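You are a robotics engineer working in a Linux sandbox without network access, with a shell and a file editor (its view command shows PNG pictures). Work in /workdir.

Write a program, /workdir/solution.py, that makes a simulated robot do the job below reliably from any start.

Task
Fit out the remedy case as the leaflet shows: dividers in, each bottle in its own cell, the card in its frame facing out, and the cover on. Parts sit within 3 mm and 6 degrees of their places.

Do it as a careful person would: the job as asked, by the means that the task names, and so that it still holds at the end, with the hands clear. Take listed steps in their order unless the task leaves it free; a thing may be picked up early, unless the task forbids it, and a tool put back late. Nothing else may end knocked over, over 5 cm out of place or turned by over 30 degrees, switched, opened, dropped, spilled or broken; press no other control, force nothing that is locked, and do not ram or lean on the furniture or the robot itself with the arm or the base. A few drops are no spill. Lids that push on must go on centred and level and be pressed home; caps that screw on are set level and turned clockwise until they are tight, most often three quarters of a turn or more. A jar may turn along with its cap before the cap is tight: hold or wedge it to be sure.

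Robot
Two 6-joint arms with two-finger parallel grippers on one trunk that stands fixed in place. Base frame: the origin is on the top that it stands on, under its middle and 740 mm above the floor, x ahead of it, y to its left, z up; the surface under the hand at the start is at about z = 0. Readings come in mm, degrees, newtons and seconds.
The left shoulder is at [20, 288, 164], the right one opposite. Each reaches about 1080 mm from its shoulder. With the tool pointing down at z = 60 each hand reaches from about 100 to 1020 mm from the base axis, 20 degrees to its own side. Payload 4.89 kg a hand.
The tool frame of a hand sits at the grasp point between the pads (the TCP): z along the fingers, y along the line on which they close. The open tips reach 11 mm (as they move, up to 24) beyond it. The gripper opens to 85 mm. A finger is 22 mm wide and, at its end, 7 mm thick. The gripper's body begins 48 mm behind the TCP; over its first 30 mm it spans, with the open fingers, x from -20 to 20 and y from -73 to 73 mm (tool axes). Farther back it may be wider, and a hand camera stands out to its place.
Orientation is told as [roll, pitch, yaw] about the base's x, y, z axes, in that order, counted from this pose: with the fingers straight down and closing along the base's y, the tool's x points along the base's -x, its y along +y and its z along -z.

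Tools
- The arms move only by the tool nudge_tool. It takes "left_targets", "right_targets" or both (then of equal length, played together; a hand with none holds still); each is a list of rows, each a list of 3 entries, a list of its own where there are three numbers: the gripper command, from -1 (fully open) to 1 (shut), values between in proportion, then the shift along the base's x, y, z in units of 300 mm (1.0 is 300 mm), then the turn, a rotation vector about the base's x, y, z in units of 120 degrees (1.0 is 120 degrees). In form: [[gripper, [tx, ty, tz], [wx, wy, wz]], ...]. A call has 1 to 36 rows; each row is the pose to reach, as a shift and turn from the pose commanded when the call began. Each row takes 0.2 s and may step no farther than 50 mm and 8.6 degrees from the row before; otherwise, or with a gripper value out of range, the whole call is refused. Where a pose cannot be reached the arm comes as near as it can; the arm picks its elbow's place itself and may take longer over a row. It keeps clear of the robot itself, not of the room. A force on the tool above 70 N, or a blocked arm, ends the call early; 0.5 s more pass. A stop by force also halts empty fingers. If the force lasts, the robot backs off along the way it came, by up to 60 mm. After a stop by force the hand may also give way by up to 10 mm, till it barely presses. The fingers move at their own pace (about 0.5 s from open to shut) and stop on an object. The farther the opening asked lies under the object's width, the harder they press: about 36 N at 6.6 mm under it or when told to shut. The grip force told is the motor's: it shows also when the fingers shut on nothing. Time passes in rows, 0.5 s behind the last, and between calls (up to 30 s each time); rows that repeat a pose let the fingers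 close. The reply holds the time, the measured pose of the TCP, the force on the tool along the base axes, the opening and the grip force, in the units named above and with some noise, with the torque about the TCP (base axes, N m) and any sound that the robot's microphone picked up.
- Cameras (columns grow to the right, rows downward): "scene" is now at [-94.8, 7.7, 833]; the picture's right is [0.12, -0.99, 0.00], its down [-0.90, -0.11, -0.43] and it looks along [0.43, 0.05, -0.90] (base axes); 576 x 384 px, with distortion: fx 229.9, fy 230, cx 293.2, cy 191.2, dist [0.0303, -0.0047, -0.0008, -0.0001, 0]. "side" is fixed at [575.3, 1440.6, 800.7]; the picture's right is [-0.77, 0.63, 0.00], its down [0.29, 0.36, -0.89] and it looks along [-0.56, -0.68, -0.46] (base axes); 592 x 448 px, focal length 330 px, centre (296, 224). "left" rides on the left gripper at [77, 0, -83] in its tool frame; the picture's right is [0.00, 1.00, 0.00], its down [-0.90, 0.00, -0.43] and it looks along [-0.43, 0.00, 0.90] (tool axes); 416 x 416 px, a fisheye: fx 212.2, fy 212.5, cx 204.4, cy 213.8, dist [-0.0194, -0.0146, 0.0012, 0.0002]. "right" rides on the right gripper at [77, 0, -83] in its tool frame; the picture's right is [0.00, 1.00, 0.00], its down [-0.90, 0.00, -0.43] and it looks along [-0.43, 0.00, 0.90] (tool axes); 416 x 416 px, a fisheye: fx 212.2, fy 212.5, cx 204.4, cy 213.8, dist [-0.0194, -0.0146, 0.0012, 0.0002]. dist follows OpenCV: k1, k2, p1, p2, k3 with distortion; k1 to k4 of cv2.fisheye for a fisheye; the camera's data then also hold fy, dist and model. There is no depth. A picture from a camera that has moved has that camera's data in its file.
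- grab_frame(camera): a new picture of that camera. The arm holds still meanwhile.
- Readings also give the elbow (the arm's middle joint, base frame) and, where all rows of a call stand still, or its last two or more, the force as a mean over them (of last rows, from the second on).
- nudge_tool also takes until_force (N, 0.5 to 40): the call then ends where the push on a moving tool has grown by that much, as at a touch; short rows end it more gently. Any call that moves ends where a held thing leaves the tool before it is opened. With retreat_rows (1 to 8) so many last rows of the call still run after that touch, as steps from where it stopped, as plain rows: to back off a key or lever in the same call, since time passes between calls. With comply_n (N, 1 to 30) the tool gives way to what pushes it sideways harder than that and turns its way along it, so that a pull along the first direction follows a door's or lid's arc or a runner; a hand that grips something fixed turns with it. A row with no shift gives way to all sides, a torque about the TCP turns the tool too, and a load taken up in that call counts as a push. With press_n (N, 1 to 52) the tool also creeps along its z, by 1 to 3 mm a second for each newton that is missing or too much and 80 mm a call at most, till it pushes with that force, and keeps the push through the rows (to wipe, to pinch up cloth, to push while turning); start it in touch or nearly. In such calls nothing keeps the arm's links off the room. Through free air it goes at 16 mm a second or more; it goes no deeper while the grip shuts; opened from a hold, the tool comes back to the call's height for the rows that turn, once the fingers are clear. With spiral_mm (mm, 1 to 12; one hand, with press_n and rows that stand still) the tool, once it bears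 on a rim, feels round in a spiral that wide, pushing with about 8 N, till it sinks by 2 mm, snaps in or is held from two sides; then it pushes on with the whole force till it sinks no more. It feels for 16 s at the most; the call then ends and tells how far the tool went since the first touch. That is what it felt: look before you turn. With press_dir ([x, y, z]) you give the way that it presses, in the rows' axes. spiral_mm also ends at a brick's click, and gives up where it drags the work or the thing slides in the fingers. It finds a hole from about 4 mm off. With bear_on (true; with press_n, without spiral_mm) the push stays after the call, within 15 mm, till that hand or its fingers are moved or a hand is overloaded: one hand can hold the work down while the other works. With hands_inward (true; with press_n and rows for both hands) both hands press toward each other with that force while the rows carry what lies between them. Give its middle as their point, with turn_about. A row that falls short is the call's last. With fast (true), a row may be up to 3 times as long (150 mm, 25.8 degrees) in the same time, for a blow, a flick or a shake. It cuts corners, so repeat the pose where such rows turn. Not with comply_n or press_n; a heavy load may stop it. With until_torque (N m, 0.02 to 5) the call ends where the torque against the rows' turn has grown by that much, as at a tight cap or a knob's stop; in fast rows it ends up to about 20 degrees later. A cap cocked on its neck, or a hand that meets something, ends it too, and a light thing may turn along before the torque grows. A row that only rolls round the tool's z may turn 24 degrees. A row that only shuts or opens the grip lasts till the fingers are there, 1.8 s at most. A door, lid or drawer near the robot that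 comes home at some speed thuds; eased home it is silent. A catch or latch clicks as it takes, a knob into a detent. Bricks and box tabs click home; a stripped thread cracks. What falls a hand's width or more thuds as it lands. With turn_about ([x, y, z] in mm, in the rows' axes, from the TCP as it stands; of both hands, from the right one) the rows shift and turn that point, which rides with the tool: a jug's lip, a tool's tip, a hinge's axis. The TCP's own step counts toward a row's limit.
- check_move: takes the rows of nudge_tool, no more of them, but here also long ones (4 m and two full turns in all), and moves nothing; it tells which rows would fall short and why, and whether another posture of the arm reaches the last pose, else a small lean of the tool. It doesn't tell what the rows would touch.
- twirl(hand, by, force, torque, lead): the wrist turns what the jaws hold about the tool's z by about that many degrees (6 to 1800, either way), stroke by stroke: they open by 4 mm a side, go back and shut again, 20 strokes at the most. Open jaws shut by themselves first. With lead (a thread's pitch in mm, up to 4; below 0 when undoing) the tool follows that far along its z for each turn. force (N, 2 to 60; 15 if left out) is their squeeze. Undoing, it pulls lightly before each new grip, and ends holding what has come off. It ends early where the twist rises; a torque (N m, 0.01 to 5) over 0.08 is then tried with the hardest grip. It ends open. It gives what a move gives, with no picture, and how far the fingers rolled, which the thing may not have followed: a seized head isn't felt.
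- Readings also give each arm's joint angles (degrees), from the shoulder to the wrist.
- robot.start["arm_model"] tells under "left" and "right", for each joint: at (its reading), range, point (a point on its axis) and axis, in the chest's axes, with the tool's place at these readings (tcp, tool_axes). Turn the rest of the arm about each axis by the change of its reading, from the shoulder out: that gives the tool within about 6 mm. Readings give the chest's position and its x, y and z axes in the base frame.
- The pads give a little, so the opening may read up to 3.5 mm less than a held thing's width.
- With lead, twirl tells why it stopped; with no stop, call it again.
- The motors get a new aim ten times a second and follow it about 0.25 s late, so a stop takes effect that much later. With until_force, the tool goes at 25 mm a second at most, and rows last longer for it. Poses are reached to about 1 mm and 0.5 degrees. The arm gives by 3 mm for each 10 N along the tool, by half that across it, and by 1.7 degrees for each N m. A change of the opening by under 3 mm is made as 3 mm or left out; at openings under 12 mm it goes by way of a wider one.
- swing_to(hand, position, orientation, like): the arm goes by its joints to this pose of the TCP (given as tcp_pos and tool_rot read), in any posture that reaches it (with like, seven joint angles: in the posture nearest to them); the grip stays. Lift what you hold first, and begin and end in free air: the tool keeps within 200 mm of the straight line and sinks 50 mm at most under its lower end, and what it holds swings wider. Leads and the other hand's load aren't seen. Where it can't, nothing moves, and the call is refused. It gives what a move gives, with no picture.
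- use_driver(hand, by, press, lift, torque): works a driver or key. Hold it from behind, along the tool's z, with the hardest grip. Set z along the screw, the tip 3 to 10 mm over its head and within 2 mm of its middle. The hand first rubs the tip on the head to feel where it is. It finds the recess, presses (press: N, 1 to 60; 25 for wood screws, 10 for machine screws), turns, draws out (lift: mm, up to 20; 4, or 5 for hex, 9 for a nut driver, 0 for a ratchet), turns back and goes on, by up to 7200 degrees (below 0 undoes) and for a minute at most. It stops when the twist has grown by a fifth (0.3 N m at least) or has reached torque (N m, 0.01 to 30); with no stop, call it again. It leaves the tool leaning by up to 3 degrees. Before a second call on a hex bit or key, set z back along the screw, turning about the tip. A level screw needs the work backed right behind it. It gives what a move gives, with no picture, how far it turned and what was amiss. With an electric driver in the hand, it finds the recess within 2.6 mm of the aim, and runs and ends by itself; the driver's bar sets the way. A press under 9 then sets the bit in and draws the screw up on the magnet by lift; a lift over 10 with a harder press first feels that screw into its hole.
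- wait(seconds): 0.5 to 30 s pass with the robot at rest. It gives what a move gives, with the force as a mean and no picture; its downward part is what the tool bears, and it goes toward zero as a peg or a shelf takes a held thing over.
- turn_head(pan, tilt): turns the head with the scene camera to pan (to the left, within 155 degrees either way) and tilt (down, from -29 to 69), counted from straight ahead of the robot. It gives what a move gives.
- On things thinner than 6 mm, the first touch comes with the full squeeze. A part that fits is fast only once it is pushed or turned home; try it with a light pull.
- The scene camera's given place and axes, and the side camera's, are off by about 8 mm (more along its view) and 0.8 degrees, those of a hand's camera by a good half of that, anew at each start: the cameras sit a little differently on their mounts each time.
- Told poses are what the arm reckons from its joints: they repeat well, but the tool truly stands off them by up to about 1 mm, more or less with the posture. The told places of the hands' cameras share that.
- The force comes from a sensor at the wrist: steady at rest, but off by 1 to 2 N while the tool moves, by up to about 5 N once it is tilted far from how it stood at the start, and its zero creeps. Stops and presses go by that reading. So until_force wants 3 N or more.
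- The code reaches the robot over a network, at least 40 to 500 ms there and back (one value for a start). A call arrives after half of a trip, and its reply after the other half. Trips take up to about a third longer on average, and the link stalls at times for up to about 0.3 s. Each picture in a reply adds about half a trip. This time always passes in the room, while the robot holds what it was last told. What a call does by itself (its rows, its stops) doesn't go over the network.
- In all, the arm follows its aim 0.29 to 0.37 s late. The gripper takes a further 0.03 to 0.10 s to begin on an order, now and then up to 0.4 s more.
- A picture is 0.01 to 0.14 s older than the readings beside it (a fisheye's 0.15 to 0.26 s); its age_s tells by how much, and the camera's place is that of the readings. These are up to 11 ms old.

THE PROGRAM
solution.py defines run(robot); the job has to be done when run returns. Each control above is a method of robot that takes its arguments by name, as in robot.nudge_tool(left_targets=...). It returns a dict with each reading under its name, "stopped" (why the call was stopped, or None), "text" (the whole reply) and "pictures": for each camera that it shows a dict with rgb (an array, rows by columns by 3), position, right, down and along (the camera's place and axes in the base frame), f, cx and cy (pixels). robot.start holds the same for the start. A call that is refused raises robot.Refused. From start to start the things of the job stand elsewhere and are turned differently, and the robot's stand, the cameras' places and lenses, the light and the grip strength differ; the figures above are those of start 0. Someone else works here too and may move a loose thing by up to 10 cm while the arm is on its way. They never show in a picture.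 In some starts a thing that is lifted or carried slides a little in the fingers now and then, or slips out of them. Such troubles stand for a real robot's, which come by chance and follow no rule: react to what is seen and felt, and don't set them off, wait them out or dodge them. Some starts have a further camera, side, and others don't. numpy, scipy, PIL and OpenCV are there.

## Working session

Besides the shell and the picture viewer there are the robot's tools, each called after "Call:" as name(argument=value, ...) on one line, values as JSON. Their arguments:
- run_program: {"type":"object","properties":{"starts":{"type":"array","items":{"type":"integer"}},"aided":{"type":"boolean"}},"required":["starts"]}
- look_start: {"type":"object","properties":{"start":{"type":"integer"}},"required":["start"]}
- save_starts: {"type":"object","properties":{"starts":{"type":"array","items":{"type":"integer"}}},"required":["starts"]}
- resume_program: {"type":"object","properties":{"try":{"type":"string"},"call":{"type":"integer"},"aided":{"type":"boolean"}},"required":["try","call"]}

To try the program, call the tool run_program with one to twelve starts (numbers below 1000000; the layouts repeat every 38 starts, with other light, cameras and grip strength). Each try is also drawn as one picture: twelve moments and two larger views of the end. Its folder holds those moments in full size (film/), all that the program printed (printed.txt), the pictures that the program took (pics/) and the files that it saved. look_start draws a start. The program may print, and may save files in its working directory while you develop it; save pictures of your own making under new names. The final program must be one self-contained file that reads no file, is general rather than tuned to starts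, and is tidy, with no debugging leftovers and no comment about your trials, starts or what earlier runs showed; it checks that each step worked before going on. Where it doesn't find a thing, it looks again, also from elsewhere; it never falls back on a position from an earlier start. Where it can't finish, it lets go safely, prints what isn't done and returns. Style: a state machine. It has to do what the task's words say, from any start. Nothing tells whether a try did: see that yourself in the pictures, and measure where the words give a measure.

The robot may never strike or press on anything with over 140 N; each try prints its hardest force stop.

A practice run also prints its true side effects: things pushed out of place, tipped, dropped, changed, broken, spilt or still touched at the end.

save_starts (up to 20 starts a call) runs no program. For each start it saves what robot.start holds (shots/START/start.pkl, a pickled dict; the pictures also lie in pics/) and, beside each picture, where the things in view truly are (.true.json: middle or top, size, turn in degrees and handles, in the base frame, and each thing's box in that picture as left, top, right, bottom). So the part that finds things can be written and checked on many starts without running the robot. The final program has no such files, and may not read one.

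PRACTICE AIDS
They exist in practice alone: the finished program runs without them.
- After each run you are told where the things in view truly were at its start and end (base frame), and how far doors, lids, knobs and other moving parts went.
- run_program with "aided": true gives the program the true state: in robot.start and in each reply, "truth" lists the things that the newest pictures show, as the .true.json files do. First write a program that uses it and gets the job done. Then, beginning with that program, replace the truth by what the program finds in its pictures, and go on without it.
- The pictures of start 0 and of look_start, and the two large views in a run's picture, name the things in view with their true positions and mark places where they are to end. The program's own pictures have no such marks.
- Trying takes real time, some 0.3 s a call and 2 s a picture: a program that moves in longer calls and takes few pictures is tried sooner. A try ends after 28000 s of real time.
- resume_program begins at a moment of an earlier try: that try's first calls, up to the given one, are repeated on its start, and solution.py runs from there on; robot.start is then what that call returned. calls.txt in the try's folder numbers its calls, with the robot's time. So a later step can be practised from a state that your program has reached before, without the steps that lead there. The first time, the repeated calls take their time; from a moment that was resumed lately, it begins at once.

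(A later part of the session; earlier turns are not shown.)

```bash
cd /workdir; cat src/d_vision.py
```

```text
# ---------------------------------------------------------------- seeing

WORK_X, WORK_Y = (-30.0, 700.0), (-520.0, 640.0)


def on_work_area(point):
    return WORK_X[0] < point[0] < WORK_X[1] and WORK_Y[0] < point[1] < WORK_Y[1]


def ramp(values, start, end):
    return np.clip((values - start) / (end - start), 0, 1)


def colour_layers(rgb, table_colour):
    """Splits a picture into layers by colour, with the wooden table as the reference for the light."""
    red, green, blue = np.moveaxis(rgb * np.float32([1.0, 0.75, 0.55] / table_colour), -1, 0)
    most, least = np.maximum.reduce([red, green, blue]), np.minimum.reduce([red, green, blue])
    excess = {"red": red - 1.8 * green - 0.2,
              "yellow": np.minimum(2.1 * green - blue - 1.2 * red, 3.0 * (red - 0.8 * green)),
              "green": 2.0 * np.minimum(green - 1.15 * red, green - 1.15 * blue),
              "blue": np.minimum(blue - 1.3 * red, 2.5 * (blue - green))}
    layers = {name: 0.7 * np.maximum(values, 0) for name, values in excess.items()}
    layers.update({"is " + name: ramp((values - 0.05) / (most + 0.3), 0.0, 0.12) for name, values in excess.items()})
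    layers["is white"] = ramp(least, 0.6, 1.1) * ramp(least / (most + 0.01), 0.6, 0.75)
    layers["is dark"] = ramp(most, 0.9, 0.5)
    layers["pale"] = np.sqrt(np.maximum(0.62 * red + 0.72 * green - 0.3 * blue, 0) + 0.05)
    redness = (red - green) / (red + green + 0.1) - 0.5 * (green - blue) / (green + blue + 0.1)
    layers["walnut"] = cv2.GaussianBlur(5 * np.clip(redness, 0.03, 0.15), None, 1.0)
    return layers


class View:
    """One picture of a hand camera. `camera` is its pose: x right, y down, z along the view."""

    def __init__(self, picture, camera, screens, table_colour):
        self.rgb = np.asarray(picture["rgb"], np.float32)
        self.focal = np.array([picture["f"], picture.get("fy", picture["f"])], float)
        self.centre = np.array([picture["cx"], picture["cy"]], float)
        self.distortion = np.array(picture["dist"], float)
        self.camera, self.screens = camera, screens
        self.layers = colour_layers(self.rgb, table_colour)

    @property
    def origin(self):
        return self.camera[:3, 3]

    def behind(self, screens):
        """The same view, knowing of further things (body, pose) that may hide others."""
        view = copy.copy(self)
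        view.screens = self.screens + screens
        return view

    def lens(self, angle):
        return np.polyval(np.r_[self.distortion[::-1], 1], angle ** 2)

    def project(self, points, camera=None):
        camera = self.camera if camera is None else camera
        local = (np.asarray(points, float) - camera[:3, 3]) @ camera[:3, :3]
        radius = np.hypot(local[..., 0], local[..., 1]) + 1e-9
        angle = np.minimum(np.arctan2(radius, local[..., 2]), 1.4)
        return local[..., :2] * (angle * self.lens(angle) / radius)[..., None] * self.focal + self.centre

    def rays(self, pixels):
        plane = (np.asarray(pixels, float) - self.centre) / self.focal
        angle = bent = np.minimum(norm(plane, axis=-1), 1.2)
        for _ in range(6):
            angle = bent / self.lens(angle)
        local = np.concatenate([unit(plane) * np.sin(angle)[..., None], np.cos(angle)[..., None]], -1)
        return local @ self.camera[:3, :3].T

    def on_plane(self, pixels, z):
        rays = self.rays(pixels)
        return self.origin + rays * ((z - self.origin[2]) / np.minimum(rays[..., 2], -1e-3))[..., None]

    def sample(self, layer, pixels):
        grid = np.float32(pixels).reshape(-1, pixels.shape[-2], 2)
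        values = cv2.remap(self.layers[layer], grid, None, cv2.INTER_CUBIC, borderMode=cv2.BORDER_REPLICATE)
        return values.reshape(pixels.shape[:-1])

    def shows(self, points):
        """Which points lie inside the picture with nothing known in front of them."""
        pixels = self.project(points)
        seen = (norm(pixels - self.centre, axis=1) < 218) & (pixels > 5).all(1)
        seen &= (pixels < np.array(self.rgb.shape[1::-1]) - 6).all(1)
        for body, pose in self.screens:
            back = inv(pose)
            origin = apply(back, self.origin)
            seen[seen] = body.cast(origin, apply(back, points[seen]) - origin)[0] > 0.99
        return seen

    def from_above(self, layer, z, xs, ys):
        """A layer laid out on the level plane at height z, and where it is valid."""
        points = np.stack(np.broadcast_arrays(xs[None, :], ys[:, None], z), -1)
        coarse = points[::3, ::3]
        seen = self.shows(coarse.reshape(-1, 3)).reshape(coarse.shape[:2])
        return self.sample(layer, self.project(points)), cv2.resize(np.float32(seen), points.shape[1::-1]) > 0.99

    def mean_over(self, layer, points):
        """The mean of a layer over those of the points that are in view, and their share."""
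        seen = self.shows(points)
        return float(self.sample(layer, self.project(points)) @ seen / (seen.sum() + 1e-9)), seen.mean()


def match_edges(view, model, pose, search):
    """Looks for a model's outlines within `search` pixels of where they should appear.

    Gives the model's points, the pixels found, the normals in the picture and the edges' strengths.
    """
    origin = apply(inv(pose), view.origin)
    points, directions = model.outline(origin)
    rays = points - origin
    keep = (model.cast(origin, rays)[0] > 0.995) & (norm(np.cross(unit(rays), directions), axis=1) > 0.25)
    keep[keep] = view.shows(apply(pose, points[keep]))
    points, directions, rays = points[keep], directions[keep], rays[keep]
    aside = unit(np.cross(rays, directions)) * 0.003 * norm(rays, axis=1, keepdims=True)
    (reach_a, tone_a), (reach_b, tone_b) = model.cast(origin, rays + aside), model.cast(origin, rays - aside)
    keep = (abs(tone_a - tone_b) >= 1.5) & (np.minimum(reach_a, reach_b) < 1.05)
    if not keep.any():
        return np.empty((0, 3)), np.empty((0, 2)), np.empty((0, 2)), np.empty(0)
    points, directions, to_bright = points[keep], directions[keep], (aside * np.sign(tone_a - tone_b)[:, None])[keep]
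    pixels = view.project(apply(pose, points))
    tangents = unit(view.project(apply(pose, points + directions * 0.1)) - pixels)
    normals = tangents[:, ::-1] * [1, -1]
    normals *= np.sign(((view.project(apply(pose, points + to_bright)) - pixels) * normals).sum(1))[:, None]
    distinct = np.unique(np.round(np.c_[pixels / 2, normals]), axis=0, return_index=True)[1]
    points, pixels, tangents, normals = points[distinct], pixels[distinct], tangents[distinct], normals[distinct]

    steps = np.arange(-search - 1.5, search + 1.51, 0.25)
    lines = pixels[:, None] + steps[None, :, None] * normals[:, None]
    profile = np.mean([view.sample(model.layer, lines + side * tangents[:, None]) for side in (-1, 0, 1)], 0)
    slope = 4 * ndimage.gaussian_filter1d(profile, 2.5, axis=1, order=1, mode="nearest")
    inner = slope[:, 1:-1]
    is_peak = (inner >= slope[:, :-2]) & (inner > slope[:, 2:]) & (abs(steps[1:-1]) <= search)
    best = (is_peak * inner * np.exp(-0.5 * (steps[1:-1] / search) ** 2)).argmax(1)
    rows = np.arange(len(points))
    before, peak, after = slope[rows, best], slope[rows, best + 1], slope[rows, best + 2]
    offset = steps[best + 1] + 0.25 * np.clip((after - before) / (4 * peak - 2 * before - 2 * after + 1e-9), -1, 1)
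    return points, pixels + offset[:, None] * normals, normals, np.maximum(peak, 0) * is_peak[rows, best]


@dataclass
class Fit:
    pose: np.ndarray
    quality: float       # the share of the outline that was found
    count: int           # the number of points on the outline that are in view
    mount: np.ndarray    # the correction of the camera's place on the hand

    @property
    def merit(self):
        return self.quality * self.count / (self.count + 15)


ON_TABLE = (30, 30, 0, 0, 0, 20)


def fit_model(views, models, pose, freedom=ON_TABLE, searches=(6, 3, 2), mount_freedom=(0,) * 6):
    """Moves a thing until the outlines of its models agree with the pictures.

    `freedom` tells how far the pose may be off along and about its own axes, `mount_freedom` the
    same for the camera on the hand. The last unknown is how much bright areas spread in a picture.
    """
    spread = np.r_[freedom, mount_freedom, 0.5]
    free, values = spread > 0, np.zeros(13)
    for search in searches:
        matches = []
        for view, model in itertools.product(views, models):
            corrected = view.behind([])
            corrected.camera = view.camera @ small_move(values[6:12])
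            matches.append((view, *match_edges(corrected, model, pose @ small_move(values), search)))
        strengths = np.concatenate([match[4] for match in matches])
        if len(strengths) < 8:
            return Fit(pose, 0.0, len(strengths), np.eye(4))

        def misses(guess):
            values[free] = guess
            moved, mount = pose @ small_move(values), small_move(values[6:12])
            return values[12] + np.concatenate([
                ((view.project(apply(moved, points), view.camera @ mount) - found) * normals).sum(1)
                for view, points, found, normals, _ in matches])

        def costs(guess):
            miss, scale = misses(guess), max(search / 5, 0.5)
            softened = np.sign(miss) * scale * np.sqrt(np.log1p((miss / scale) ** 2))
            return np.r_[softened * np.clip(strengths / 0.06, 0, 1), guess / spread[free]]

        miss = misses(least_squares(costs, values[free], max_nfev=12).x)
    quality = float(np.mean((abs(miss) < 1.0) * np.clip(strengths / 0.04, 0, 1)))
    return Fit(pose @ small_move(values), quality, len(miss), small_move(values[6:12]))


def best_fit(views, models, guesses, freedom=ON_TABLE, searches=(6, 3, 2)):
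    fits = [fit_model(views, models, guess, freedom, searches) for guess in guesses]
    return max(fits, key=lambda fit: fit.merit, default=Fit(None, 0.0, 0, np.eye(4)))


def guess_by_bars(views, bars, z, count, yaws=range(0, 360, 3)):
    """Poses at which bright level bars (x0, x1, y0, y1) at height z match the pictures best."""
    cell = 2.5
    origins = np.array([view.origin for view in views])
    xs, ys = (np.arange(max(low - 100, centres.min() - 330), min(high + 100, centres.max() + 330), cell)
              for (low, high), centres in zip((WORK_X, WORK_Y), origins.T))
    total, weights = np.zeros((2, len(ys), len(xs)), np.float32)
    for view in views:
        plane, seen = view.from_above("pale", z, xs, ys)
        ridges = np.tanh((cv2.GaussianBlur(plane, None, 0.8) - cv2.GaussianBlur(plane, None, 3.5)) / 0.08)
        offset = np.hypot(xs[None, :] - view.origin[0], ys[:, None] - view.origin[1])
        weight = np.float32(seen / (1 + (offset / 200) ** 4))
        total, weights = total + ridges * weight, weights + weight
    ridges = total / (weights + 0.03)
    half = int(np.abs(bars).max() * 1.42 / cell) + 1
    dots = np.concatenate([np.linspace([x0, y0, 0], [x1, y1, 0], 80) for x0, x1, y0, y1 in bars])
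    found = []
    for yaw in yaws:
        pattern = np.zeros((2 * half + 1, 2 * half + 1), np.float32)
        columns, rows = (np.round(apply(frame(yaw=yaw), dots)[:, :2] / cell).astype(int) + half).T
        pattern[rows, columns] = 1
        scores = cv2.filter2D(ridges, -1, pattern / pattern.sum(), borderType=cv2.BORDER_CONSTANT)
        row, column = np.unravel_index(scores.argmax(), scores.shape)
        found.append((scores[row, column], xs[column], ys[row], yaw))
    chosen = []
    for _, x, y, yaw in sorted(found, reverse=True):
        if all(np.hypot(x - other[0], y - other[1]) > 15 or abs(wrap(yaw - other[2])) > 12 for other in chosen):
            chosen.append((x, y, yaw))
    return [frame(x, y, 0, yaw) for x, y, yaw in chosen[:count]]


def grid_points(xs, ys, zs):
    return np.array(list(itertools.product(xs, ys, zs)), float)


def guess_case(views):
    """Poses at which the pale liner of the case may be; they may be off by a half turn."""
    ring = [(-88, 88, side * 66, side * 66) for side in (-1, 1)] + [(side * 88, side * 88, -66, 66) for side in (-1, 1)]
    return guess_by_bars(views, ring, LINER_Z - 4, 3, range(0, 180, 3))


def find_cover(views, cover, allowed):
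    """Finds the cover by its knob, the one yellow disc that all views show at that height."""
    disc = grid_points((-7, 0, 7), (-7, 0, 7), (0,))

    def yellowness(place):
        means, shares = np.array([view.mean_over("is yellow", place + disc) for view in views]).T
        return means @ shares / (shares.sum() + 1)

    spots = [view.on_plane(centre, KNOB_TOP) for view in views for centre in blob_centres(view, "yellow", 25)]
    knob = max(filter(allowed, spots), key=yellowness, default=None)
    if knob is None:
        return Fit(None, 0.0, 0, np.eye(4))
    corners = np.array([(96, 74, 0), (-96, 74, 0), (-96, -74, 0), (96, -74, 0)])
    sides = np.linspace(corners, np.roll(corners, 1, 0), 24, axis=1)[:, 2:-2]

    def contrast(pose):
        within, beyond = (apply(raised(pose, COVER_HEIGHT), sides * scale) for scale in (0.95, 1.05))
        total = 0.0
        for view, layer in itertools.product(views, ("pale", "walnut")):
            steps = view.sample(layer, view.project(within)) - view.sample(layer, view.project(beyond))
            total += abs((np.tanh(steps / 0.15) * view.shows(beyond.reshape(-1, 3)).reshape(4, -1)).sum(1)).sum()
        return total

    guesses = sorted((frame(*knob[:2], 0, yaw) for yaw in range(0, 180, 3)), key=contrast)
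    return best_fit(views, cover.looks, guesses[-3:])


def find_leaflet(views):
    """The pose of the leaflet's board, by the white along its foot and its sides."""
    def border(inset):
        half = LEAFLET_WIDTH / 2 - inset
        corners = [(0, -half, 150), (0, -half, inset), (0, half, inset), (0, half, 150)]
        return np.concatenate([np.linspace(start, end, 12) for start, end in zip(corners, corners[1:])])

    places = grid_points(range(440, 760, 8), range(-400, 500, 15), (0,))
    scores = np.zeros(len(places))
    for view, (inset, sign) in itertools.product(views, ((10, 1), (-10, -1))):
        points = places[:, None] + apply(frame(pitch=LEAFLET_LEAN), border(inset))
        scores += sign * view.sample("is white", view.project(points)).sum(1)
    return frame(*places[scores.argmax()], pitch=LEAFLET_LEAN)


def blob_centres(view, colour, least_area=5):
    mask = np.uint8(view.layers["is " + colour] > 0.6)
    _, _, stats, centres = cv2.connectedComponentsWithStats(mask)
    return [centre for centre, area in zip(centres[1:], stats[1:, cv2.CC_STAT_AREA]) if area >= least_area]


def match_bottle(view, body, pose, reach):
    """Compares a drawing of a bottle with the picture, shifted by up to `reach` pixels.

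    Gives the agreement (about 1 at most), the number of pixels compared and the best shift.
    """
    corners = view.project(apply(pose, grid_points((-18, 18), (-18, 18), (0, body.tops.max()))))
    low = np.maximum(corners.min(0).astype(int) - 3, reach)
    high = np.minimum(corners.max(0).astype(int) + 4, np.array(view.rgb.shape[1::-1]) - reach)
    if (high - low < 6).any():
        return 0.0, 0, np.zeros(2)
    pixels = np.stack(np.meshgrid(np.arange(low[0], high[0]), np.arange(low[1], high[1])), -1)
    rays = view.rays(pixels.reshape(-1, 2))
    distance, tone = body.cast(apply(inv(pose), view.origin), rays @ pose[:3, :3])
    hit = np.isfinite(distance)
    seen = hit.copy()
    seen[hit] = view.shows(view.origin + rays[hit] * distance[hit, None])
    if seen.sum() < max(25, 0.35 * hit.sum()):
        return 0.0, 0, np.zeros(2)
    hit, seen, tone = (values.reshape(pixels.shape[:2]) for values in (hit, seen, tone))
    window = np.s_[low[1] - reach:high[1] + reach, low[0] - reach:high[0] + reach]
    tinted, white, dark = (view.layers["is " + name][window] for name in (body.layer, "white", "dark"))
    regions = [(seen & (tone == COLLAR), 2 * tinted - 1),
               (seen & (tone == LABEL), 2 * np.maximum(tinted, 0.85 * white) - 1),
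               (seen & (tone == DARK), dark * (1 - tinted) - 0.7 * tinted - white),
               (seen & (tone == BULB), 2.5 * (dark * (1.5 - tinted) - 0.5 - 0.5 * white)),
               (seen & (tone == WHITE), 1.5 * (2 * white - 1)),
               (ndimage.binary_dilation(hit, iterations=3) & ~ndimage.binary_dilation(hit), -tinted)]
    scores = sum(cv2.matchTemplate(layer, np.float32(mask), cv2.TM_CCORR) for mask, layer in regions)
    row, column = np.unravel_index(scores.argmax(), scores.shape)
    return float(scores[row, column] / seen.sum()), int(seen.sum()), np.array([column, row]) - reach


def slide_bottle(view, body, pose, reaches=(10, 4, 2)):
    """Slides a bottle over the table to where it matches the picture best."""
    agreement = 0.0
    for reach in reaches:
        agreement, area, shift = match_bottle(view, body, pose, reach)
        if not area:
            break
        middle = apply(pose, [0, 0, 45])
        pose = shifted(pose, view.on_plane(view.project(middle) + shift, middle[2]) - middle)
    return agreement, pose


def spot_bottles(views, colour, kinds, allowed):
    """Finds bottles of a colour that stand on the table at allowed places: {kind: pose}."""
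    bodies = {kind: Lathe(PROFILES[kind], colour) for kind in kinds}
    guesses = []
    for view in views:
        for centre, z in itertools.product(blob_centres(view, colour), (25, 68)):
            place = view.on_plane(centre, z)
            if not allowed(place) or norm(place[:2] - view.origin[:2]) > 280:
                continue
            for kind, body in bodies.items():
                if not any(kind == other_kind and norm(place[:2] - other[:2, 3]) < 6 for other_kind, other in guesses):
                    agreement, pose = slide_bottle(view, body, frame(*place[:2]), (8, 3))
                    if agreement > 0.25 and allowed(pose[:3, 3]):
                        guesses.append((kind, pose))
    rated = []
    for kind, pose in guesses:
        near = [view for view in views if norm(pose[:2, 3] - view.origin[:2]) < 330]
        agreements, areas = np.array([match_bottle(view, bodies[kind], pose, 1)[:2] for view in near] + [(0, 0)]).T
        rated.append((np.maximum(agreements, 0) ** 2 @ areas / (areas.sum() + 150) ** 0.5, kind, pose))
    sites = []
    for rating, kind, pose in sorted(rated, key=lambda entry: -entry[0]):
        site = next((site for site in sites if gap_between(site["centre"], pose) < 30), None)
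        if site is None:
            sites.append(site := {"centre": pose})
        site.setdefault(kind, (rating, pose))
    ratings = np.array([[site.get(kind, (0,))[0] for site in sites] for kind in kinds])
    pairs = zip(*linear_sum_assignment(ratings, maximize=True))
    return {kinds[row]: sites[column][kinds[row]][1] for row, column in pairs if ratings[row, column] > 2}
```

```bash
cd /workdir; cat src/e_arm.py src/f_scene.py
```

```text
# ---------------------------------------------------------------- the arms

WRIST_OFFSET, LEAST_REACH, MOST_REACH, MOST_TWIST = 134.0, 226.0, 860.0, 166.0
ROW_SHIFT, ROW_TURN, CALL_ROWS = 45.0, 8.0, 36
# The shoulder swings round the arm's base low enough to catch a bottle; x points from the base to it.
SHOULDER_BODY = Solid([(108, 168, -45, 45, 80, 90), (96, 180, -62, 62, 90, 105), (40, 200, -75, 75, 105, 230)])


def subdivide(poses, shift, turn=ROW_TURN):
    """The poses after the first, with more in between so that no step is longer than given."""
    steps = []
    for start, end in zip(poses, poses[1:]):
        count = int(np.ceil(max(gap_between(start, end) / shift, norm(turn_between(start, end)) / turn, 0.1)))
        steps += [blend(start, end, (index + 1) / count) for index in range(count)]
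    return steps


class Arm:
    def __init__(self, robot, name):
        self.robot, self.name, self.side = robot, name, 1 if name == "left" else -1
        shoulder = robot.start["arm_model"][name]["point"][0]
        self.base = (robot.start["chest position"] + np.array(shoulder) @ robot.start["chest axes"])[:2]
        self.read(robot.start)
        self.aim = self.pose          # the pose that it was last told to take
        self.opening = FULLY_OPEN     # the opening that it was last told to take
        self.mount, self.camera_offsets, self.table_colour = np.eye(4), [], None

    def read(self, reply):
        roll, pitch, yaw = reply[f"{self.name}_tool_rot"]
        self.pose = frame(*reply[f"{self.name}_tcp_pos"], yaw, pitch, roll)
        self.force = np.array(reply.get(f"{self.name}_mean force", reply[f"{self.name}_contact_force"]))
        self.torque = np.array(reply[f"{self.name}_wrist_torque"])
        self.width = reply[f"{self.name}_grip_width"]

    def posture(self, pose):
        """The wrist's distance from the arm's base, the arm's heading and the last joint's twist."""
        wrist = apply(pose, [0, 0, WRIST_HEIGHT])[:2] - self.base
        radius = norm(wrist)
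        heading = np.degrees(np.arctan2(wrist[1], wrist[0]) + self.side * np.arcsin(min(WRIST_OFFSET / radius, 1)))
        return radius, heading, wrap(yaw_of(pose) - heading)

    def reaches(self, pose):
        radius, _, twist = self.posture(pose)
        return LEAST_REACH < radius < MOST_REACH and abs(twist) < MOST_TWIST - tilt_of(pose) / 3

    def shoulder(self, pose):
        return frame(*self.base, 0, self.posture(pose)[1] - self.side * 90)

    def parked(self, heading):
        """A pose with the hand high up and the arm swung outward by the heading."""
        return frame(*self.base, 600, self.side * heading) @ frame(390, -self.side * WRIST_OFFSET)

    def arc(self, start, end, bulge):
        """A way round the arm's base that keeps the last joint in its range; it bulges along x."""
        def coordinates(pose):
            x, y = pose[:2, 3] - self.base
            roll, pitch, _ = Rotation.from_matrix(pose[:3, :3]).as_euler("xyz", degrees=True)
            return np.array([np.hypot(x, y), np.arctan2(y, x), pose[2, 3], sum(self.posture(pose)[1:]), pitch, roll])

        first, last = coordinates(start), coordinates(end)
        count = int(max(gap_between(start, end) / 40, abs(last[3] - first[3]) / 7.5)) + 1
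        poses = []
        for share in np.arange(1, count) / count:
            radius, bearing, *rest = first + share * (last - first)
            x, y = self.base + radius * np.array([np.cos(bearing), np.sin(bearing)])
            poses.append(frame(x + bulge * np.sin(np.pi * share), y, *rest))
        return poses + [end]

    def turns_to(self, poses):
        """The turns from the aim to these poses, counting on beyond a half turn."""
        turns = [np.zeros(3)]
        for pose in poses:
            turn = turn_between(self.aim, pose)
            turns.append(min(turn, turn - 360 * unit(turn), key=lambda option: norm(option - turns[-1])))
        return np.array(turns[1:])

    def targets(self, poses):
        grip = 1 - 2 * self.opening / FULLY_OPEN
        return {f"{self.name}_targets": [[grip, ((pose[:3, 3] - self.aim[:3, 3]) / 300).tolist(), (turn / 120).tolist()]
                                         for pose, turn in zip(poses, self.turns_to(poses))]}

    def can_follow(self, poses):
        """Asks the robot whether it can take these poses in turn without meeting itself."""
        sparse = poses[::-1][::len(poses) // CALL_ROWS + 1][::-1]
        try:
            return f"{self.name} hand would fall short" not in self.robot.check_move(**self.targets(sparse))
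        except self.robot.Refused:
            return False

    def follow(self, poses, step=ROW_SHIFT, settle=1, **options):
        """Leads the hand through the poses. False if it was stopped or fell short."""
        rows = subdivide([self.aim, *poses], step) + [poses[-1]] * settle
        while rows:
            too_long = norm(np.diff(self.turns_to(rows[:CALL_ROWS]), axis=0), axis=1) > ROW_TURN + 0.5
            count = np.argmax(np.r_[too_long, True]) + 1
            batch, rows = rows[:count], rows[count:]
            reply = self.robot.nudge_tool(**self.targets(batch), **options)
            self.read(reply)
            miss = max(gap_between(self.pose, batch[-1]), 2 * norm(turn_between(self.pose, batch[-1])))
            if reply["stopped"] or miss > 5:
                self.aim = self.pose
                return False
            self.aim = batch[-1]
        if not options:
            self.aim = blend(self.aim, self.pose, 0.3 if miss < 1.2 else 1.0)
        return True

    def set_opening(self, opening):
        self.opening = float(np.clip(opening, 0, FULLY_OPEN))
        self.read(self.robot.nudge_tool(**self.targets([self.aim] * 3)))

    def snap(self):
        """A picture, with the camera's pose as told and the fingers that stand in it."""
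        reply = self.robot.grab_frame(camera=self.name)
        picture = reply["pictures"][self.name]
        camera = frame(*picture["position"])
        camera[:3, :3] = Rotation.from_matrix(np.array([picture[axis] for axis in ("right", "down", "along")]).T).as_matrix()
        self.camera_offsets.append(camera[:3, 3] - apply(self.pose, CAMERA_PLACE))
        return picture, shifted(camera, -np.mean(self.camera_offsets, 0)), [(finger_screen(self.width), self.pose)]

    def view(self, shot):
        picture, camera, screens = shot
        return View(picture, camera @ self.mount, screens, self.table_colour)

    def look(self):
        return self.view(self.snap())


# ---------------------------------------------------------------- what stands where

ROBOT_BODY = [(Lathe([(48, 0, 135)]), frame()), (Lathe([(26, 0, 760)]), frame(-5, 0, 100, pitch=-7)),
              (Lathe([(80, 0, 240)]), frame(60, 420)), (Lathe([(80, 0, 240)]), frame(60, -420))]


def level(pose, z):
    return frame(*pose[:2, 3], z, yaw_of(pose))


def covers(pose, place, half_x, half_y):
    """Whether a place lies over the rectangle round a pose."""
    return pose is not None and (abs(apply(inv(pose), place)[:2]) < (half_x, half_y)).all()


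class Scene:
    """The poses of all things as last seen; None for those whose place isn't known."""

    def __init__(self):
        self.parts = make_parts()
        self.card, self.cover = self.parts[-2:]
        self.case = self.rack = self.leaflet = None

    def obstacles(self, but=None):
        things = [(CASE_BODY, self.case), (RACK_BODY, self.rack), (LEAFLET_BODY, self.leaflet)]
        things += [(part.body, part.pose) for part in self.parts if part is not but]
        return ROBOT_BODY + [(body, pose) for body, pose in things if pose is not None]

    def screened(self, view, hidden):
        """The view, knowing of the things that may stand in front of the hidden parts."""
        return view.behind([(part.body, part.pose) for part in self.parts if part.pose is not None
                            and part not in hidden and norm(part.pose[:2, 3] - view.origin[:2]) < 330])

    def is_free(self, place):
        """Whether a loose part could stand there on the table."""
        at_leaflet = self.leaflet is not None and covers(frame(*self.leaflet[:3, 3]) @ frame(200), place, 205, LEAFLET_WIDTH / 2)
        return (on_work_area(place) and norm(place[:2]) > 55 and not at_leaflet
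                and not covers(self.case, place, 104, 82))

    def move_case(self, pose):
        if self.case is not None:
            for part in self.parts:
                if part.fitted:
                    part.pose = pose @ inv(self.case) @ part.pose
        self.case = pose

    def fit_case(self, views, guesses, **options):
        dividers = [part for part in self.parts if part.fitted and part.kind == "divider"]
        model = Solid(case_boxes() + [box for part in dividers for box in moved_boxes(part.boxes, part.home)])
        views = [self.screened(view, dividers) for view in views]
        return best_fit(views, [model], guesses, **options)

    def see_case(self, views):
        """Measures the case again, and looks for it if it has been moved."""
        fit = self.fit_case(views, [self.case], searches=(5, 2, 2))
        if fit.quality < 0.6:
            guesses = [guess if abs(wrap(yaw_of(guess) - yaw_of(self.case))) < 90 else guess @ frame(yaw=180)
                       for guess in guess_case(views)]
            fit = self.fit_case(views, guesses)
        if fit.quality >= 0.6:
            self.move_case(fit.pose)
        return fit.quality >= 0.6

    def see_rack(self, views):
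        """Measures the rack by the parts that stand in it, and looks for it if it has been moved."""
        racked = [part for part in self.parts if part.in_rack is not None]
        model = Solid(RACK_BOXES + [box for part in racked for box in moved_boxes(part.boxes, part.in_rack)])
        views = [self.screened(view, racked) for view in views]
        fit = best_fit(views, [model], [self.rack] if self.rack is not None else [])
        if fit.quality < 0.55:
            bars = [(part.body.low.min(), part.body.high[:, 0].max(), *[part.in_rack[1, 3]] * 2) for part in racked]
            guesses = guess_by_bars(views, bars, RACK_Z + DIVIDER_HEIGHT, 6)
            fit = best_fit(views, [model], [guess for guess in guesses if self.is_free(guess[:3, 3])])
        if fit.quality >= 0.55:
            self.rack = fit.pose
            for part in racked:
                part.pose = self.rack @ part.in_rack
        return fit.quality >= 0.55

    def see_cover(self, views):
        views = [self.screened(view, [self.cover]) for view in views]
        fit = find_cover(views, self.cover, self.is_free)
        self.cover.pose = fit.pose if fit.quality > 0.3 else None
        return self.cover.pose is not None

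    def see_bottles(self, views):
        """Forgets the loose bottles that have left their places, and looks for all that are missing."""
        loose = [part for part in self.parts if part.is_bottle and not part.fitted]
        for part, view in itertools.product(loose, views):
            if part.pose is not None and norm(part.pose[:2, 3] - view.origin[:2]) < 200:
                agreement, area, _ = match_bottle(self.screened(view, [part]), part.body, part.pose, 4)
                if area > 150 and agreement < 0.3:
                    part.pose = None
        standing = [part.pose[:2, 3] for part in loose if part.pose is not None]

        def allowed(place):
            return (self.is_free(place) and not covers(self.cover.pose, place, 100, 78)
                    and all(norm(place[:2] - other) > 28 for other in standing))

        for colour in COLOURS:
            missing = [part for part in loose if part.colour == colour and part.pose is None]
            if missing:
                found = spot_bottles(views, colour, [part.kind for part in missing], allowed)
                for part in missing:
                    part.pose = found.get(part.kind)

    def see_bottle(self, view, part):
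        """Measures a bottle from close by, making sure of its kind."""
        view = self.screened(view, [part])
        matches = {kind: slide_bottle(view, Lathe(profile, part.colour), part.pose) for kind, profile in PROFILES.items()}
        kind = max(matches, key=lambda name: matches[name][0])
        agreement, pose = matches[kind]
        if kind != part.kind or agreement < 0.4:
            part.pose = None
        if agreement >= 0.4:
            owner = next(other for other in self.parts if other.kind == kind and other.colour == part.colour)
            if not owner.fitted:
                owner.pose = fit_model([view], owner.looks, pose, (5, 5, 0, 0, 0, 0), (3, 2)).pose
        return part.pose is not None

    def see_part(self, view, part):
        """Measures a part from above before it is taken."""
        if part.is_bottle:
            self.see_bottles([view])
            return part.pose is not None and self.see_bottle(view, part)
        if part is self.cover:
            return self.see_cover([view])
        if part.in_rack is not None and not self.see_rack([view]):
            return False
        fit = fit_model([self.screened(view, [part])], part.looks, part.pose, (3, 1, 0, 0, 0, 1), (3, 2))
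        part.pose = fit.pose
        return fit.quality > 0.4
```

```bash
cd /workdir; cat src/g_job.py
```

```text
# ---------------------------------------------------------------- the job

TRAVEL_Z = 130.0                # hand and load stay above this on their way
HOVER_Z = {"divider": LINER_Z + 16, "card": LINER_Z + 16}
FINGER_GAP = {"divider": 17, "card": 16, "cover": 24}
BOTTLE_FINGER_GAP = 16
LEAST_ROOM, AMPLE_ROOM = 2.5, 10.0
MOST_TRIES = 4


class Step(Enum):
    SURVEY = auto()
    CHOOSE = auto()
    APPROACH = auto()
    SEARCH = auto()
    GRASP = auto()
    CARRY = auto()
    INSERT = auto()
    RELEASE = auto()
    CHECK = auto()
    GIVE_UP = auto()
    FINISH = auto()
    DONE = auto()


def hold_on(part, yaw, pitch):
    """The pose of a hand that holds a part, in the part's frame."""
    hold = frame(yaw=yaw, pitch=pitch) @ frame(z=tip_depth(part.width) - 7)
    return raised(hold, part.tips_z + 7 * np.cos(np.radians(pitch)) + 11 * abs(np.sin(np.radians(pitch))))


def opening_for(part):
    return round(part.width + FINGER_GAP.get(part.kind, BOTTLE_FINGER_GAP))


def at_least(pose, z):
    return raised(pose, max(z - pose[2, 3], 0))


class Job:
    def __init__(self, robot):
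        self.arms = [Arm(robot, "left"), Arm(robot, "right")]
        self.scene = Scene()
        self.arm = self.arms[0]     # the arm at work
        self.part = None            # the part that is being fitted
        self.hold = None            # the hand's pose in that part's frame
        self.holding = self.is_mapped = False
        self.goal = None            # where that part goes, in the case's frame

    def run(self):
        step = Step.SURVEY
        while step is not Step.DONE:
            step = getattr(self, step.name.lower())()

    # ------------------------------------------------------------ moving about

    def room(self, pose, opening, but=None, enough=AMPLE_ROOM):
        return clearance(hand_body(round(opening)), pose, self.scene.obstacles(but), enough)

    def is_passable(self, arm, pose):
        part = self.part if self.holding and arm is self.arm else None
        if part and clearance(part.body, pose @ inv(self.hold), self.scene.obstacles(part), AMPLE_ROOM) < LEAST_ROOM:
            return False
        bottles = [(other.body, other.pose) for other in self.scene.parts
                   if other.is_bottle and other.pose is not None and other is not part]
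        return (arm.posture(pose)[0] > LEAST_REACH - 4 and self.room(pose, arm.width, part) >= LEAST_ROOM
                and clearance(SHOULDER_BODY, arm.shoulder(pose), bottles) > 0)

    def lead(self, arm, goal, beyond=()):
        """Leads a hand over everything to a pose, if it can go on from there to the poses beyond."""
        height = TRAVEL_Z + (self.hold[2, 3] if self.holding and arm is self.arm else 24)
        is_near = gap_between(arm.aim, goal) < 12 and norm(turn_between(arm.aim, goal)) < 8
        start, end = (arm.aim, goal) if is_near else (at_least(arm.aim, height), at_least(goal, height))
        for bulge in (0, 60, -60, 130):
            way = arm.arc(start, end, bulge)
            if all(self.is_passable(arm, pose) for pose in way) and arm.can_follow([start, *way, goal, *beyond]):
                return arm.follow([start, *way, goal])
            if len(way) == 1:
                break
        return False

    def park(self, arm, swing_out=False):
        """Lifts an arm out of the way, and swings it outward if asked and its shoulder can pass."""
        heading = max(arm.side * arm.posture(arm.aim)[1], 0)
        for pose in [arm.parked(94)] * swing_out + [arm.parked(heading)]:
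            if gap_between(arm.aim, pose) < 10 or self.lead(arm, pose):
                break

    def travel(self, arm, goal, beyond=()):
        other = next(other for other in self.arms if other is not arm)
        self.park(other, self.is_mapped and norm(goal[:2, 3] - other.base) < 340)
        self.arm = arm
        return self.lead(arm, goal, beyond)

    def snaps_from(self, arm, poses):
        return (arm.snap() for pose in poses if arm.reaches(pose) and self.travel(arm, pose))

    # ------------------------------------------------------------ getting to know the table

    def overview(self, arm, shift=0):
        near, far = (330, 110) if arm.side > 0 else (-280, -80)
        return self.snaps_from(arm, [frame(330, near + shift, 330, pitch=10), frame(470, near + shift, 300),
                                     frame(470, far + shift, 300), frame(330, far + shift, 330, pitch=10)])

    def calibrate(self, arm):
        """Learns how a camera sits on its hand from three sides of the case."""
        centre = self.scene.case[:2, 3]
        heading = arm.posture(frame(*centre))[1]
        poses = [frame(*centre, z, heading + turn) @ frame(60)
                 for turn, z in ((-100, 155), (0, 230), (100, 155), (50, 170), (-50, 170))]
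        shots = list(itertools.islice(self.snaps_from(arm, poses), 3))
        if len(shots) < 2:
            return False
        views = [arm.view(shot) for shot in shots]
        fit = fit_model(views, [Solid(case_boxes())], self.scene.case, ON_TABLE, (10, 6, 3, 2, 2), (5, 5, 5, 1, 1, 1))
        if fit.quality < 0.8:
            self.scene.case = self.scene.fit_case(views, guess_case(views)).pose
            return False
        arm.mount = arm.mount @ fit.mount
        sides = [fit.pose, fit.pose @ frame(yaw=180)]
        self.scene.case = self.scene.fit_case([arm.view(shot) for shot in shots], sides, searches=(2,)).pose
        return True

    def survey(self):
        scene, shots = self.scene, []
        for arm in self.arms:
            own = list(self.overview(arm))
            arm.table_colour = np.median([picture["rgb"][40:220, 90:326] for picture, *_ in own], (0, 1, 2))
            shots += [(arm, shot) for shot in own]
        views = [arm.view(shot) for arm, shot in shots]
        scene.leaflet = find_leaflet(views)
        scene.case = scene.fit_case(views, guess_case(views)).pose
        if scene.case is None or not all(any(self.calibrate(arm) for _ in range(3)) for arm in self.arms[::-1]):
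            return Step.GIVE_UP
        views = [arm.view(shot) for arm, shot in shots]
        scene.see_cover(views)
        scene.see_rack(views)
        scene.see_bottles(views)
        self.is_mapped = True
        return Step.CHOOSE

    def search(self):
        """Looks over the whole table again, each time from other places."""
        scene, shift = self.scene, (0, 50, -50)[self.part.tries % 3]
        views = [arm.view(shot) for arm in self.arms for shot in self.overview(arm, shift)]
        scene.see_case(views)
        if self.part.is_bottle:
            scene.see_bottles(views)
        elif self.part is scene.cover:
            scene.see_cover(views)
        elif self.part.in_rack is not None:
            scene.see_rack(views)
        return Step.CHOOSE

    # ------------------------------------------------------------ taking a part

    def choose(self):
        self.part = next((part for part in self.scene.parts if not part.fitted), None)
        if self.part is None:
            return Step.FINISH
        self.part.tries += 1
        if self.part.tries > MOST_TRIES:
            return Step.GIVE_UP
        return Step.SEARCH if self.part.pose is None else Step.APPROACH

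    def goals(self, arm, hold):
        """The part's possible poses in the case's frame, the best for this arm and hold first."""
        part, rated = self.part, []
        for yaw in part.home_yaws:
            goal = part.home @ frame(yaw=yaw)
            hand = self.scene.case @ goal @ hold
            if arm.reaches(hand):
                room = self.room(raised(hand, 17 if part is self.scene.card else 0), opening_for(part), part)
                if room >= LEAST_ROOM:
                    rated.append((norm(turn_between(arm.aim, hand)) / 200 + abs(arm.posture(hand)[2]) / 100 - room, goal))
        return [goal for _, goal in sorted(rated, key=lambda entry: entry[0])]

    def grips(self):
        """The arms and holds by which the part can be taken and put in its place, the best first."""
        part, queue = self.part, []
        pitches = (0,) if part is self.scene.cover else (0, 10, 17, 24, 31, 38, 45, -10, -20)
        for index, (arm, yaw, pitch) in enumerate(itertools.product(self.arms, part.grip_yaws, pitches)):
            hold = hold_on(part, yaw, pitch)
            radius, _, twist = arm.posture(part.pose @ hold)
            if arm.reaches(part.pose @ hold):
                cost = abs(twist) / 60 + max(pitch / 8, -pitch / 4) + 3 * (arm is not self.arm) + max(radius - 700, 0) / 30
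                heapq.heappush(queue, (cost, index, False, arm, hold))
        while queue:
            cost, index, has_room, arm, hold = heapq.heappop(queue)
            if not has_room:
                room = self.room(part.pose @ hold, opening_for(part), part)
                if room >= LEAST_ROOM:
                    heapq.heappush(queue, (cost + AMPLE_ROOM - room, index, True, arm, hold))
            elif self.goals(arm, hold):
                yield arm, hold

    def approach(self):
        part = self.part
        for arm, hold in itertools.islice(self.grips(), 40):
            hand = part.pose @ hold
            if self.travel(arm, at_least(hand, TRAVEL_Z + 30), [hand]):
                break
        else:
            return Step.SEARCH
        arm.set_opening(opening_for(part))
        expected = part.pose
        if not self.scene.see_part(arm.look(), part):
            return Step.SEARCH
        self.hold = hold
        if part is self.scene.cover and abs(wrap(yaw_of(part.pose) - yaw_of(expected))) > 90:
            part.pose = part.pose @ frame(yaw=180)
        if part.is_bottle:
            part.pose, self.hold = part.pose @ frame(yaw=yaw_of(hand) - yaw_of(part.pose)), frame(yaw=-yaw_of(hold)) @ hold
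        if gap_between(expected, part.pose) > 10 or self.room(part.pose @ self.hold, arm.opening, part) < LEAST_ROOM - 1:
            return Step.CHOOSE
        return Step.GRASP

    def rise(self):
        self.arm.follow([at_least(self.arm.aim, TRAVEL_Z + 30)])

    def is_held(self):
        return abs(self.arm.width - self.part.width + 0.5) < (1.2 if self.part.width < 6 else 4)

    def grasp(self):
        arm, part = self.arm, self.part
        hand = part.pose @ self.hold
        above = raised(hand, part.body.edges[0][:, 2].max() - part.tips_z + 8)
        if arm.follow([raised(hand, arm.aim[2, 3] - hand[2, 3]), above], 25, 0) and arm.follow([hand], 5, until_force=6):
            arm.set_opening(0)
            if self.is_held():
                self.holding, part.in_rack = True, None
                self.hold = inv(part.pose) @ shifted(hand, [0, 0, arm.pose[2, 3] - hand[2, 3]])
                self.see_hold(arm.look(), may_have_slid=False)
                return Step.CARRY
            arm.set_opening(opening_for(part))
        self.rise()
        return Step.CHOOSE

    # ------------------------------------------------------------ putting it in

    def see_hold(self, view, may_have_slid=True):
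        """Measures how the part sits in the fingers."""
        part, hand = self.part, self.arm.pose
        if part is self.scene.cover:
            freedom = (3, 3, 0, 0, 0, 2)
        else:
            freedom = (4, 0.3, 6 * may_have_slid, 0, (3 if part.is_bottle else 0.8) * may_have_slid, 0 if part.is_bottle else 0.3)
        fit = fit_model([view], part.looks, hand @ inv(self.hold), freedom, (6, 3, 2) if may_have_slid else (3, 2))
        if fit.quality > 0.3:
            self.hold = inv(fit.pose) @ hand
        part.pose = hand @ inv(self.hold)
        return fit.quality > 0.3

    def hand_at(self, z):
        """The hand's pose that has the part over its place, with its foot at height z."""
        return self.scene.case @ raised(self.goal, z - self.goal[2, 3]) @ self.hold

    def lose_part(self):
        self.holding, self.part.pose = False, None
        self.arm.set_opening(opening_for(self.part))
        self.rise()
        return Step.CHOOSE

    def carry(self):
        arm, part, scene = self.arm, self.part, self.scene
        height = HOVER_Z.get(part.kind, TRAVEL_Z)
        aside = {"divider": 14, "cover": 120}.get(part.kind, 0)
        if not arm.follow([raised(arm.aim, 40)], step=15, settle=0) or not self.is_held():
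            return self.lose_part()
        for _ in range(4):
            for self.goal in self.goals(arm, self.hold):
                hover = self.hand_at(height)
                hover = shifted(hover, apply(frame(yaw=yaw_of(hover)), [aside, 0, 0]))
                if self.travel(arm, hover, [self.hand_at(self.goal[2, 3])]) or not self.is_held():
                    break
            else:
                return Step.GIVE_UP
            if not self.is_held():
                return self.lose_part()
            view, case = arm.look(), scene.case
            self.see_hold(view)
            if scene.see_case([view]) and gap_between(case, scene.case) < 4:
                return Step.INSERT
        return Step.GIVE_UP

    def lower(self, start, stages, force):
        """Lowers the part by stages (height, step) until it meets something; gives the height of its foot."""
        self.arm.follow([self.hand_at(start)])
        heights = [start]
        for z, step in stages:
            heights += list(np.linspace(heights[-1], z, int(np.ceil((heights[-1] - z) / step)) + 1)[1:])
        self.arm.follow([self.hand_at(z) for z in heights[1:]], until_force=force)
        return (self.arm.pose @ inv(self.hold))[2, 3]

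    def insert(self):
        part = self.part
        floor = self.goal[2, 3]
        if part.is_bottle:
            seated = self.lower(TRAVEL_Z - 10, [(floor + 6, 5), (floor - 6, 1.2)], 3.5) < floor + 4
        elif part.kind == "divider":
            seated = self.seat_divider()
        elif part.kind == "card":
            end = LINER_Z + 1.5 - part.tips_z
            seated = self.lower(FRAME_TOP_Z + 6, [(end, 1.2)], 3) < end + 2
        else:
            seated = self.lower(TRAVEL_Z - 10, [(LINER_Z + 4, 5), (floor - 4, 1)], 8) < floor + 2.5
        if not self.is_held():
            return self.lose_part()
        if seated:
            return Step.RELEASE
        part.tries += 1
        return Step.CARRY if part.tries <= MOST_TRIES else Step.GIVE_UP

    def seat_divider(self):
        for shift in (0, 0.7, -1.4, 2.1, -2.8):
            self.hold = frame(shift) @ self.hold
            z = self.lower(LINER_Z + 5, [(WALL_Z - 3, 1.2), (FLOOR_Z + 5, 3), (FLOOR_Z - 7, 1.2)], 9)
            if z < WALL_Z - 6 or not self.is_held():
                break
        return z < FLOOR_Z + 4

    def release(self):
        arm, part = self.arm, self.part
        part.pose = arm.pose @ inv(self.hold)
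        arm.set_opening(opening_for(part) - 4)
        self.holding = False
        arm.follow([raised(arm.aim, 8), raised(arm.aim, 24), at_least(raised(arm.aim, 25), TRAVEL_Z + 30)])
        return Step.CHECK

    def check(self):
        part, scene = self.part, self.scene
        view = self.arm.look()
        part.pose = scene.case @ self.goal
        if part is not scene.cover:
            scene.see_case([view])
        fit = fit_model([scene.screened(view, [part])], part.looks, scene.case @ self.goal, (3, 3, 0, 0, 0, 0), (3, 2))
        part.pose, part.fitted = fit.pose, True
        return Step.CHOOSE

    # ------------------------------------------------------------ ending

    def give_up(self):
        print("Not done:", ", ".join(part.name for part in self.scene.parts if not part.fitted))
        return Step.FINISH

    def finish(self):
        if not self.holding:
            for arm in self.arms:
                self.park(arm)
        return Step.DONE


def run(robot):
    Job(robot).run()
```

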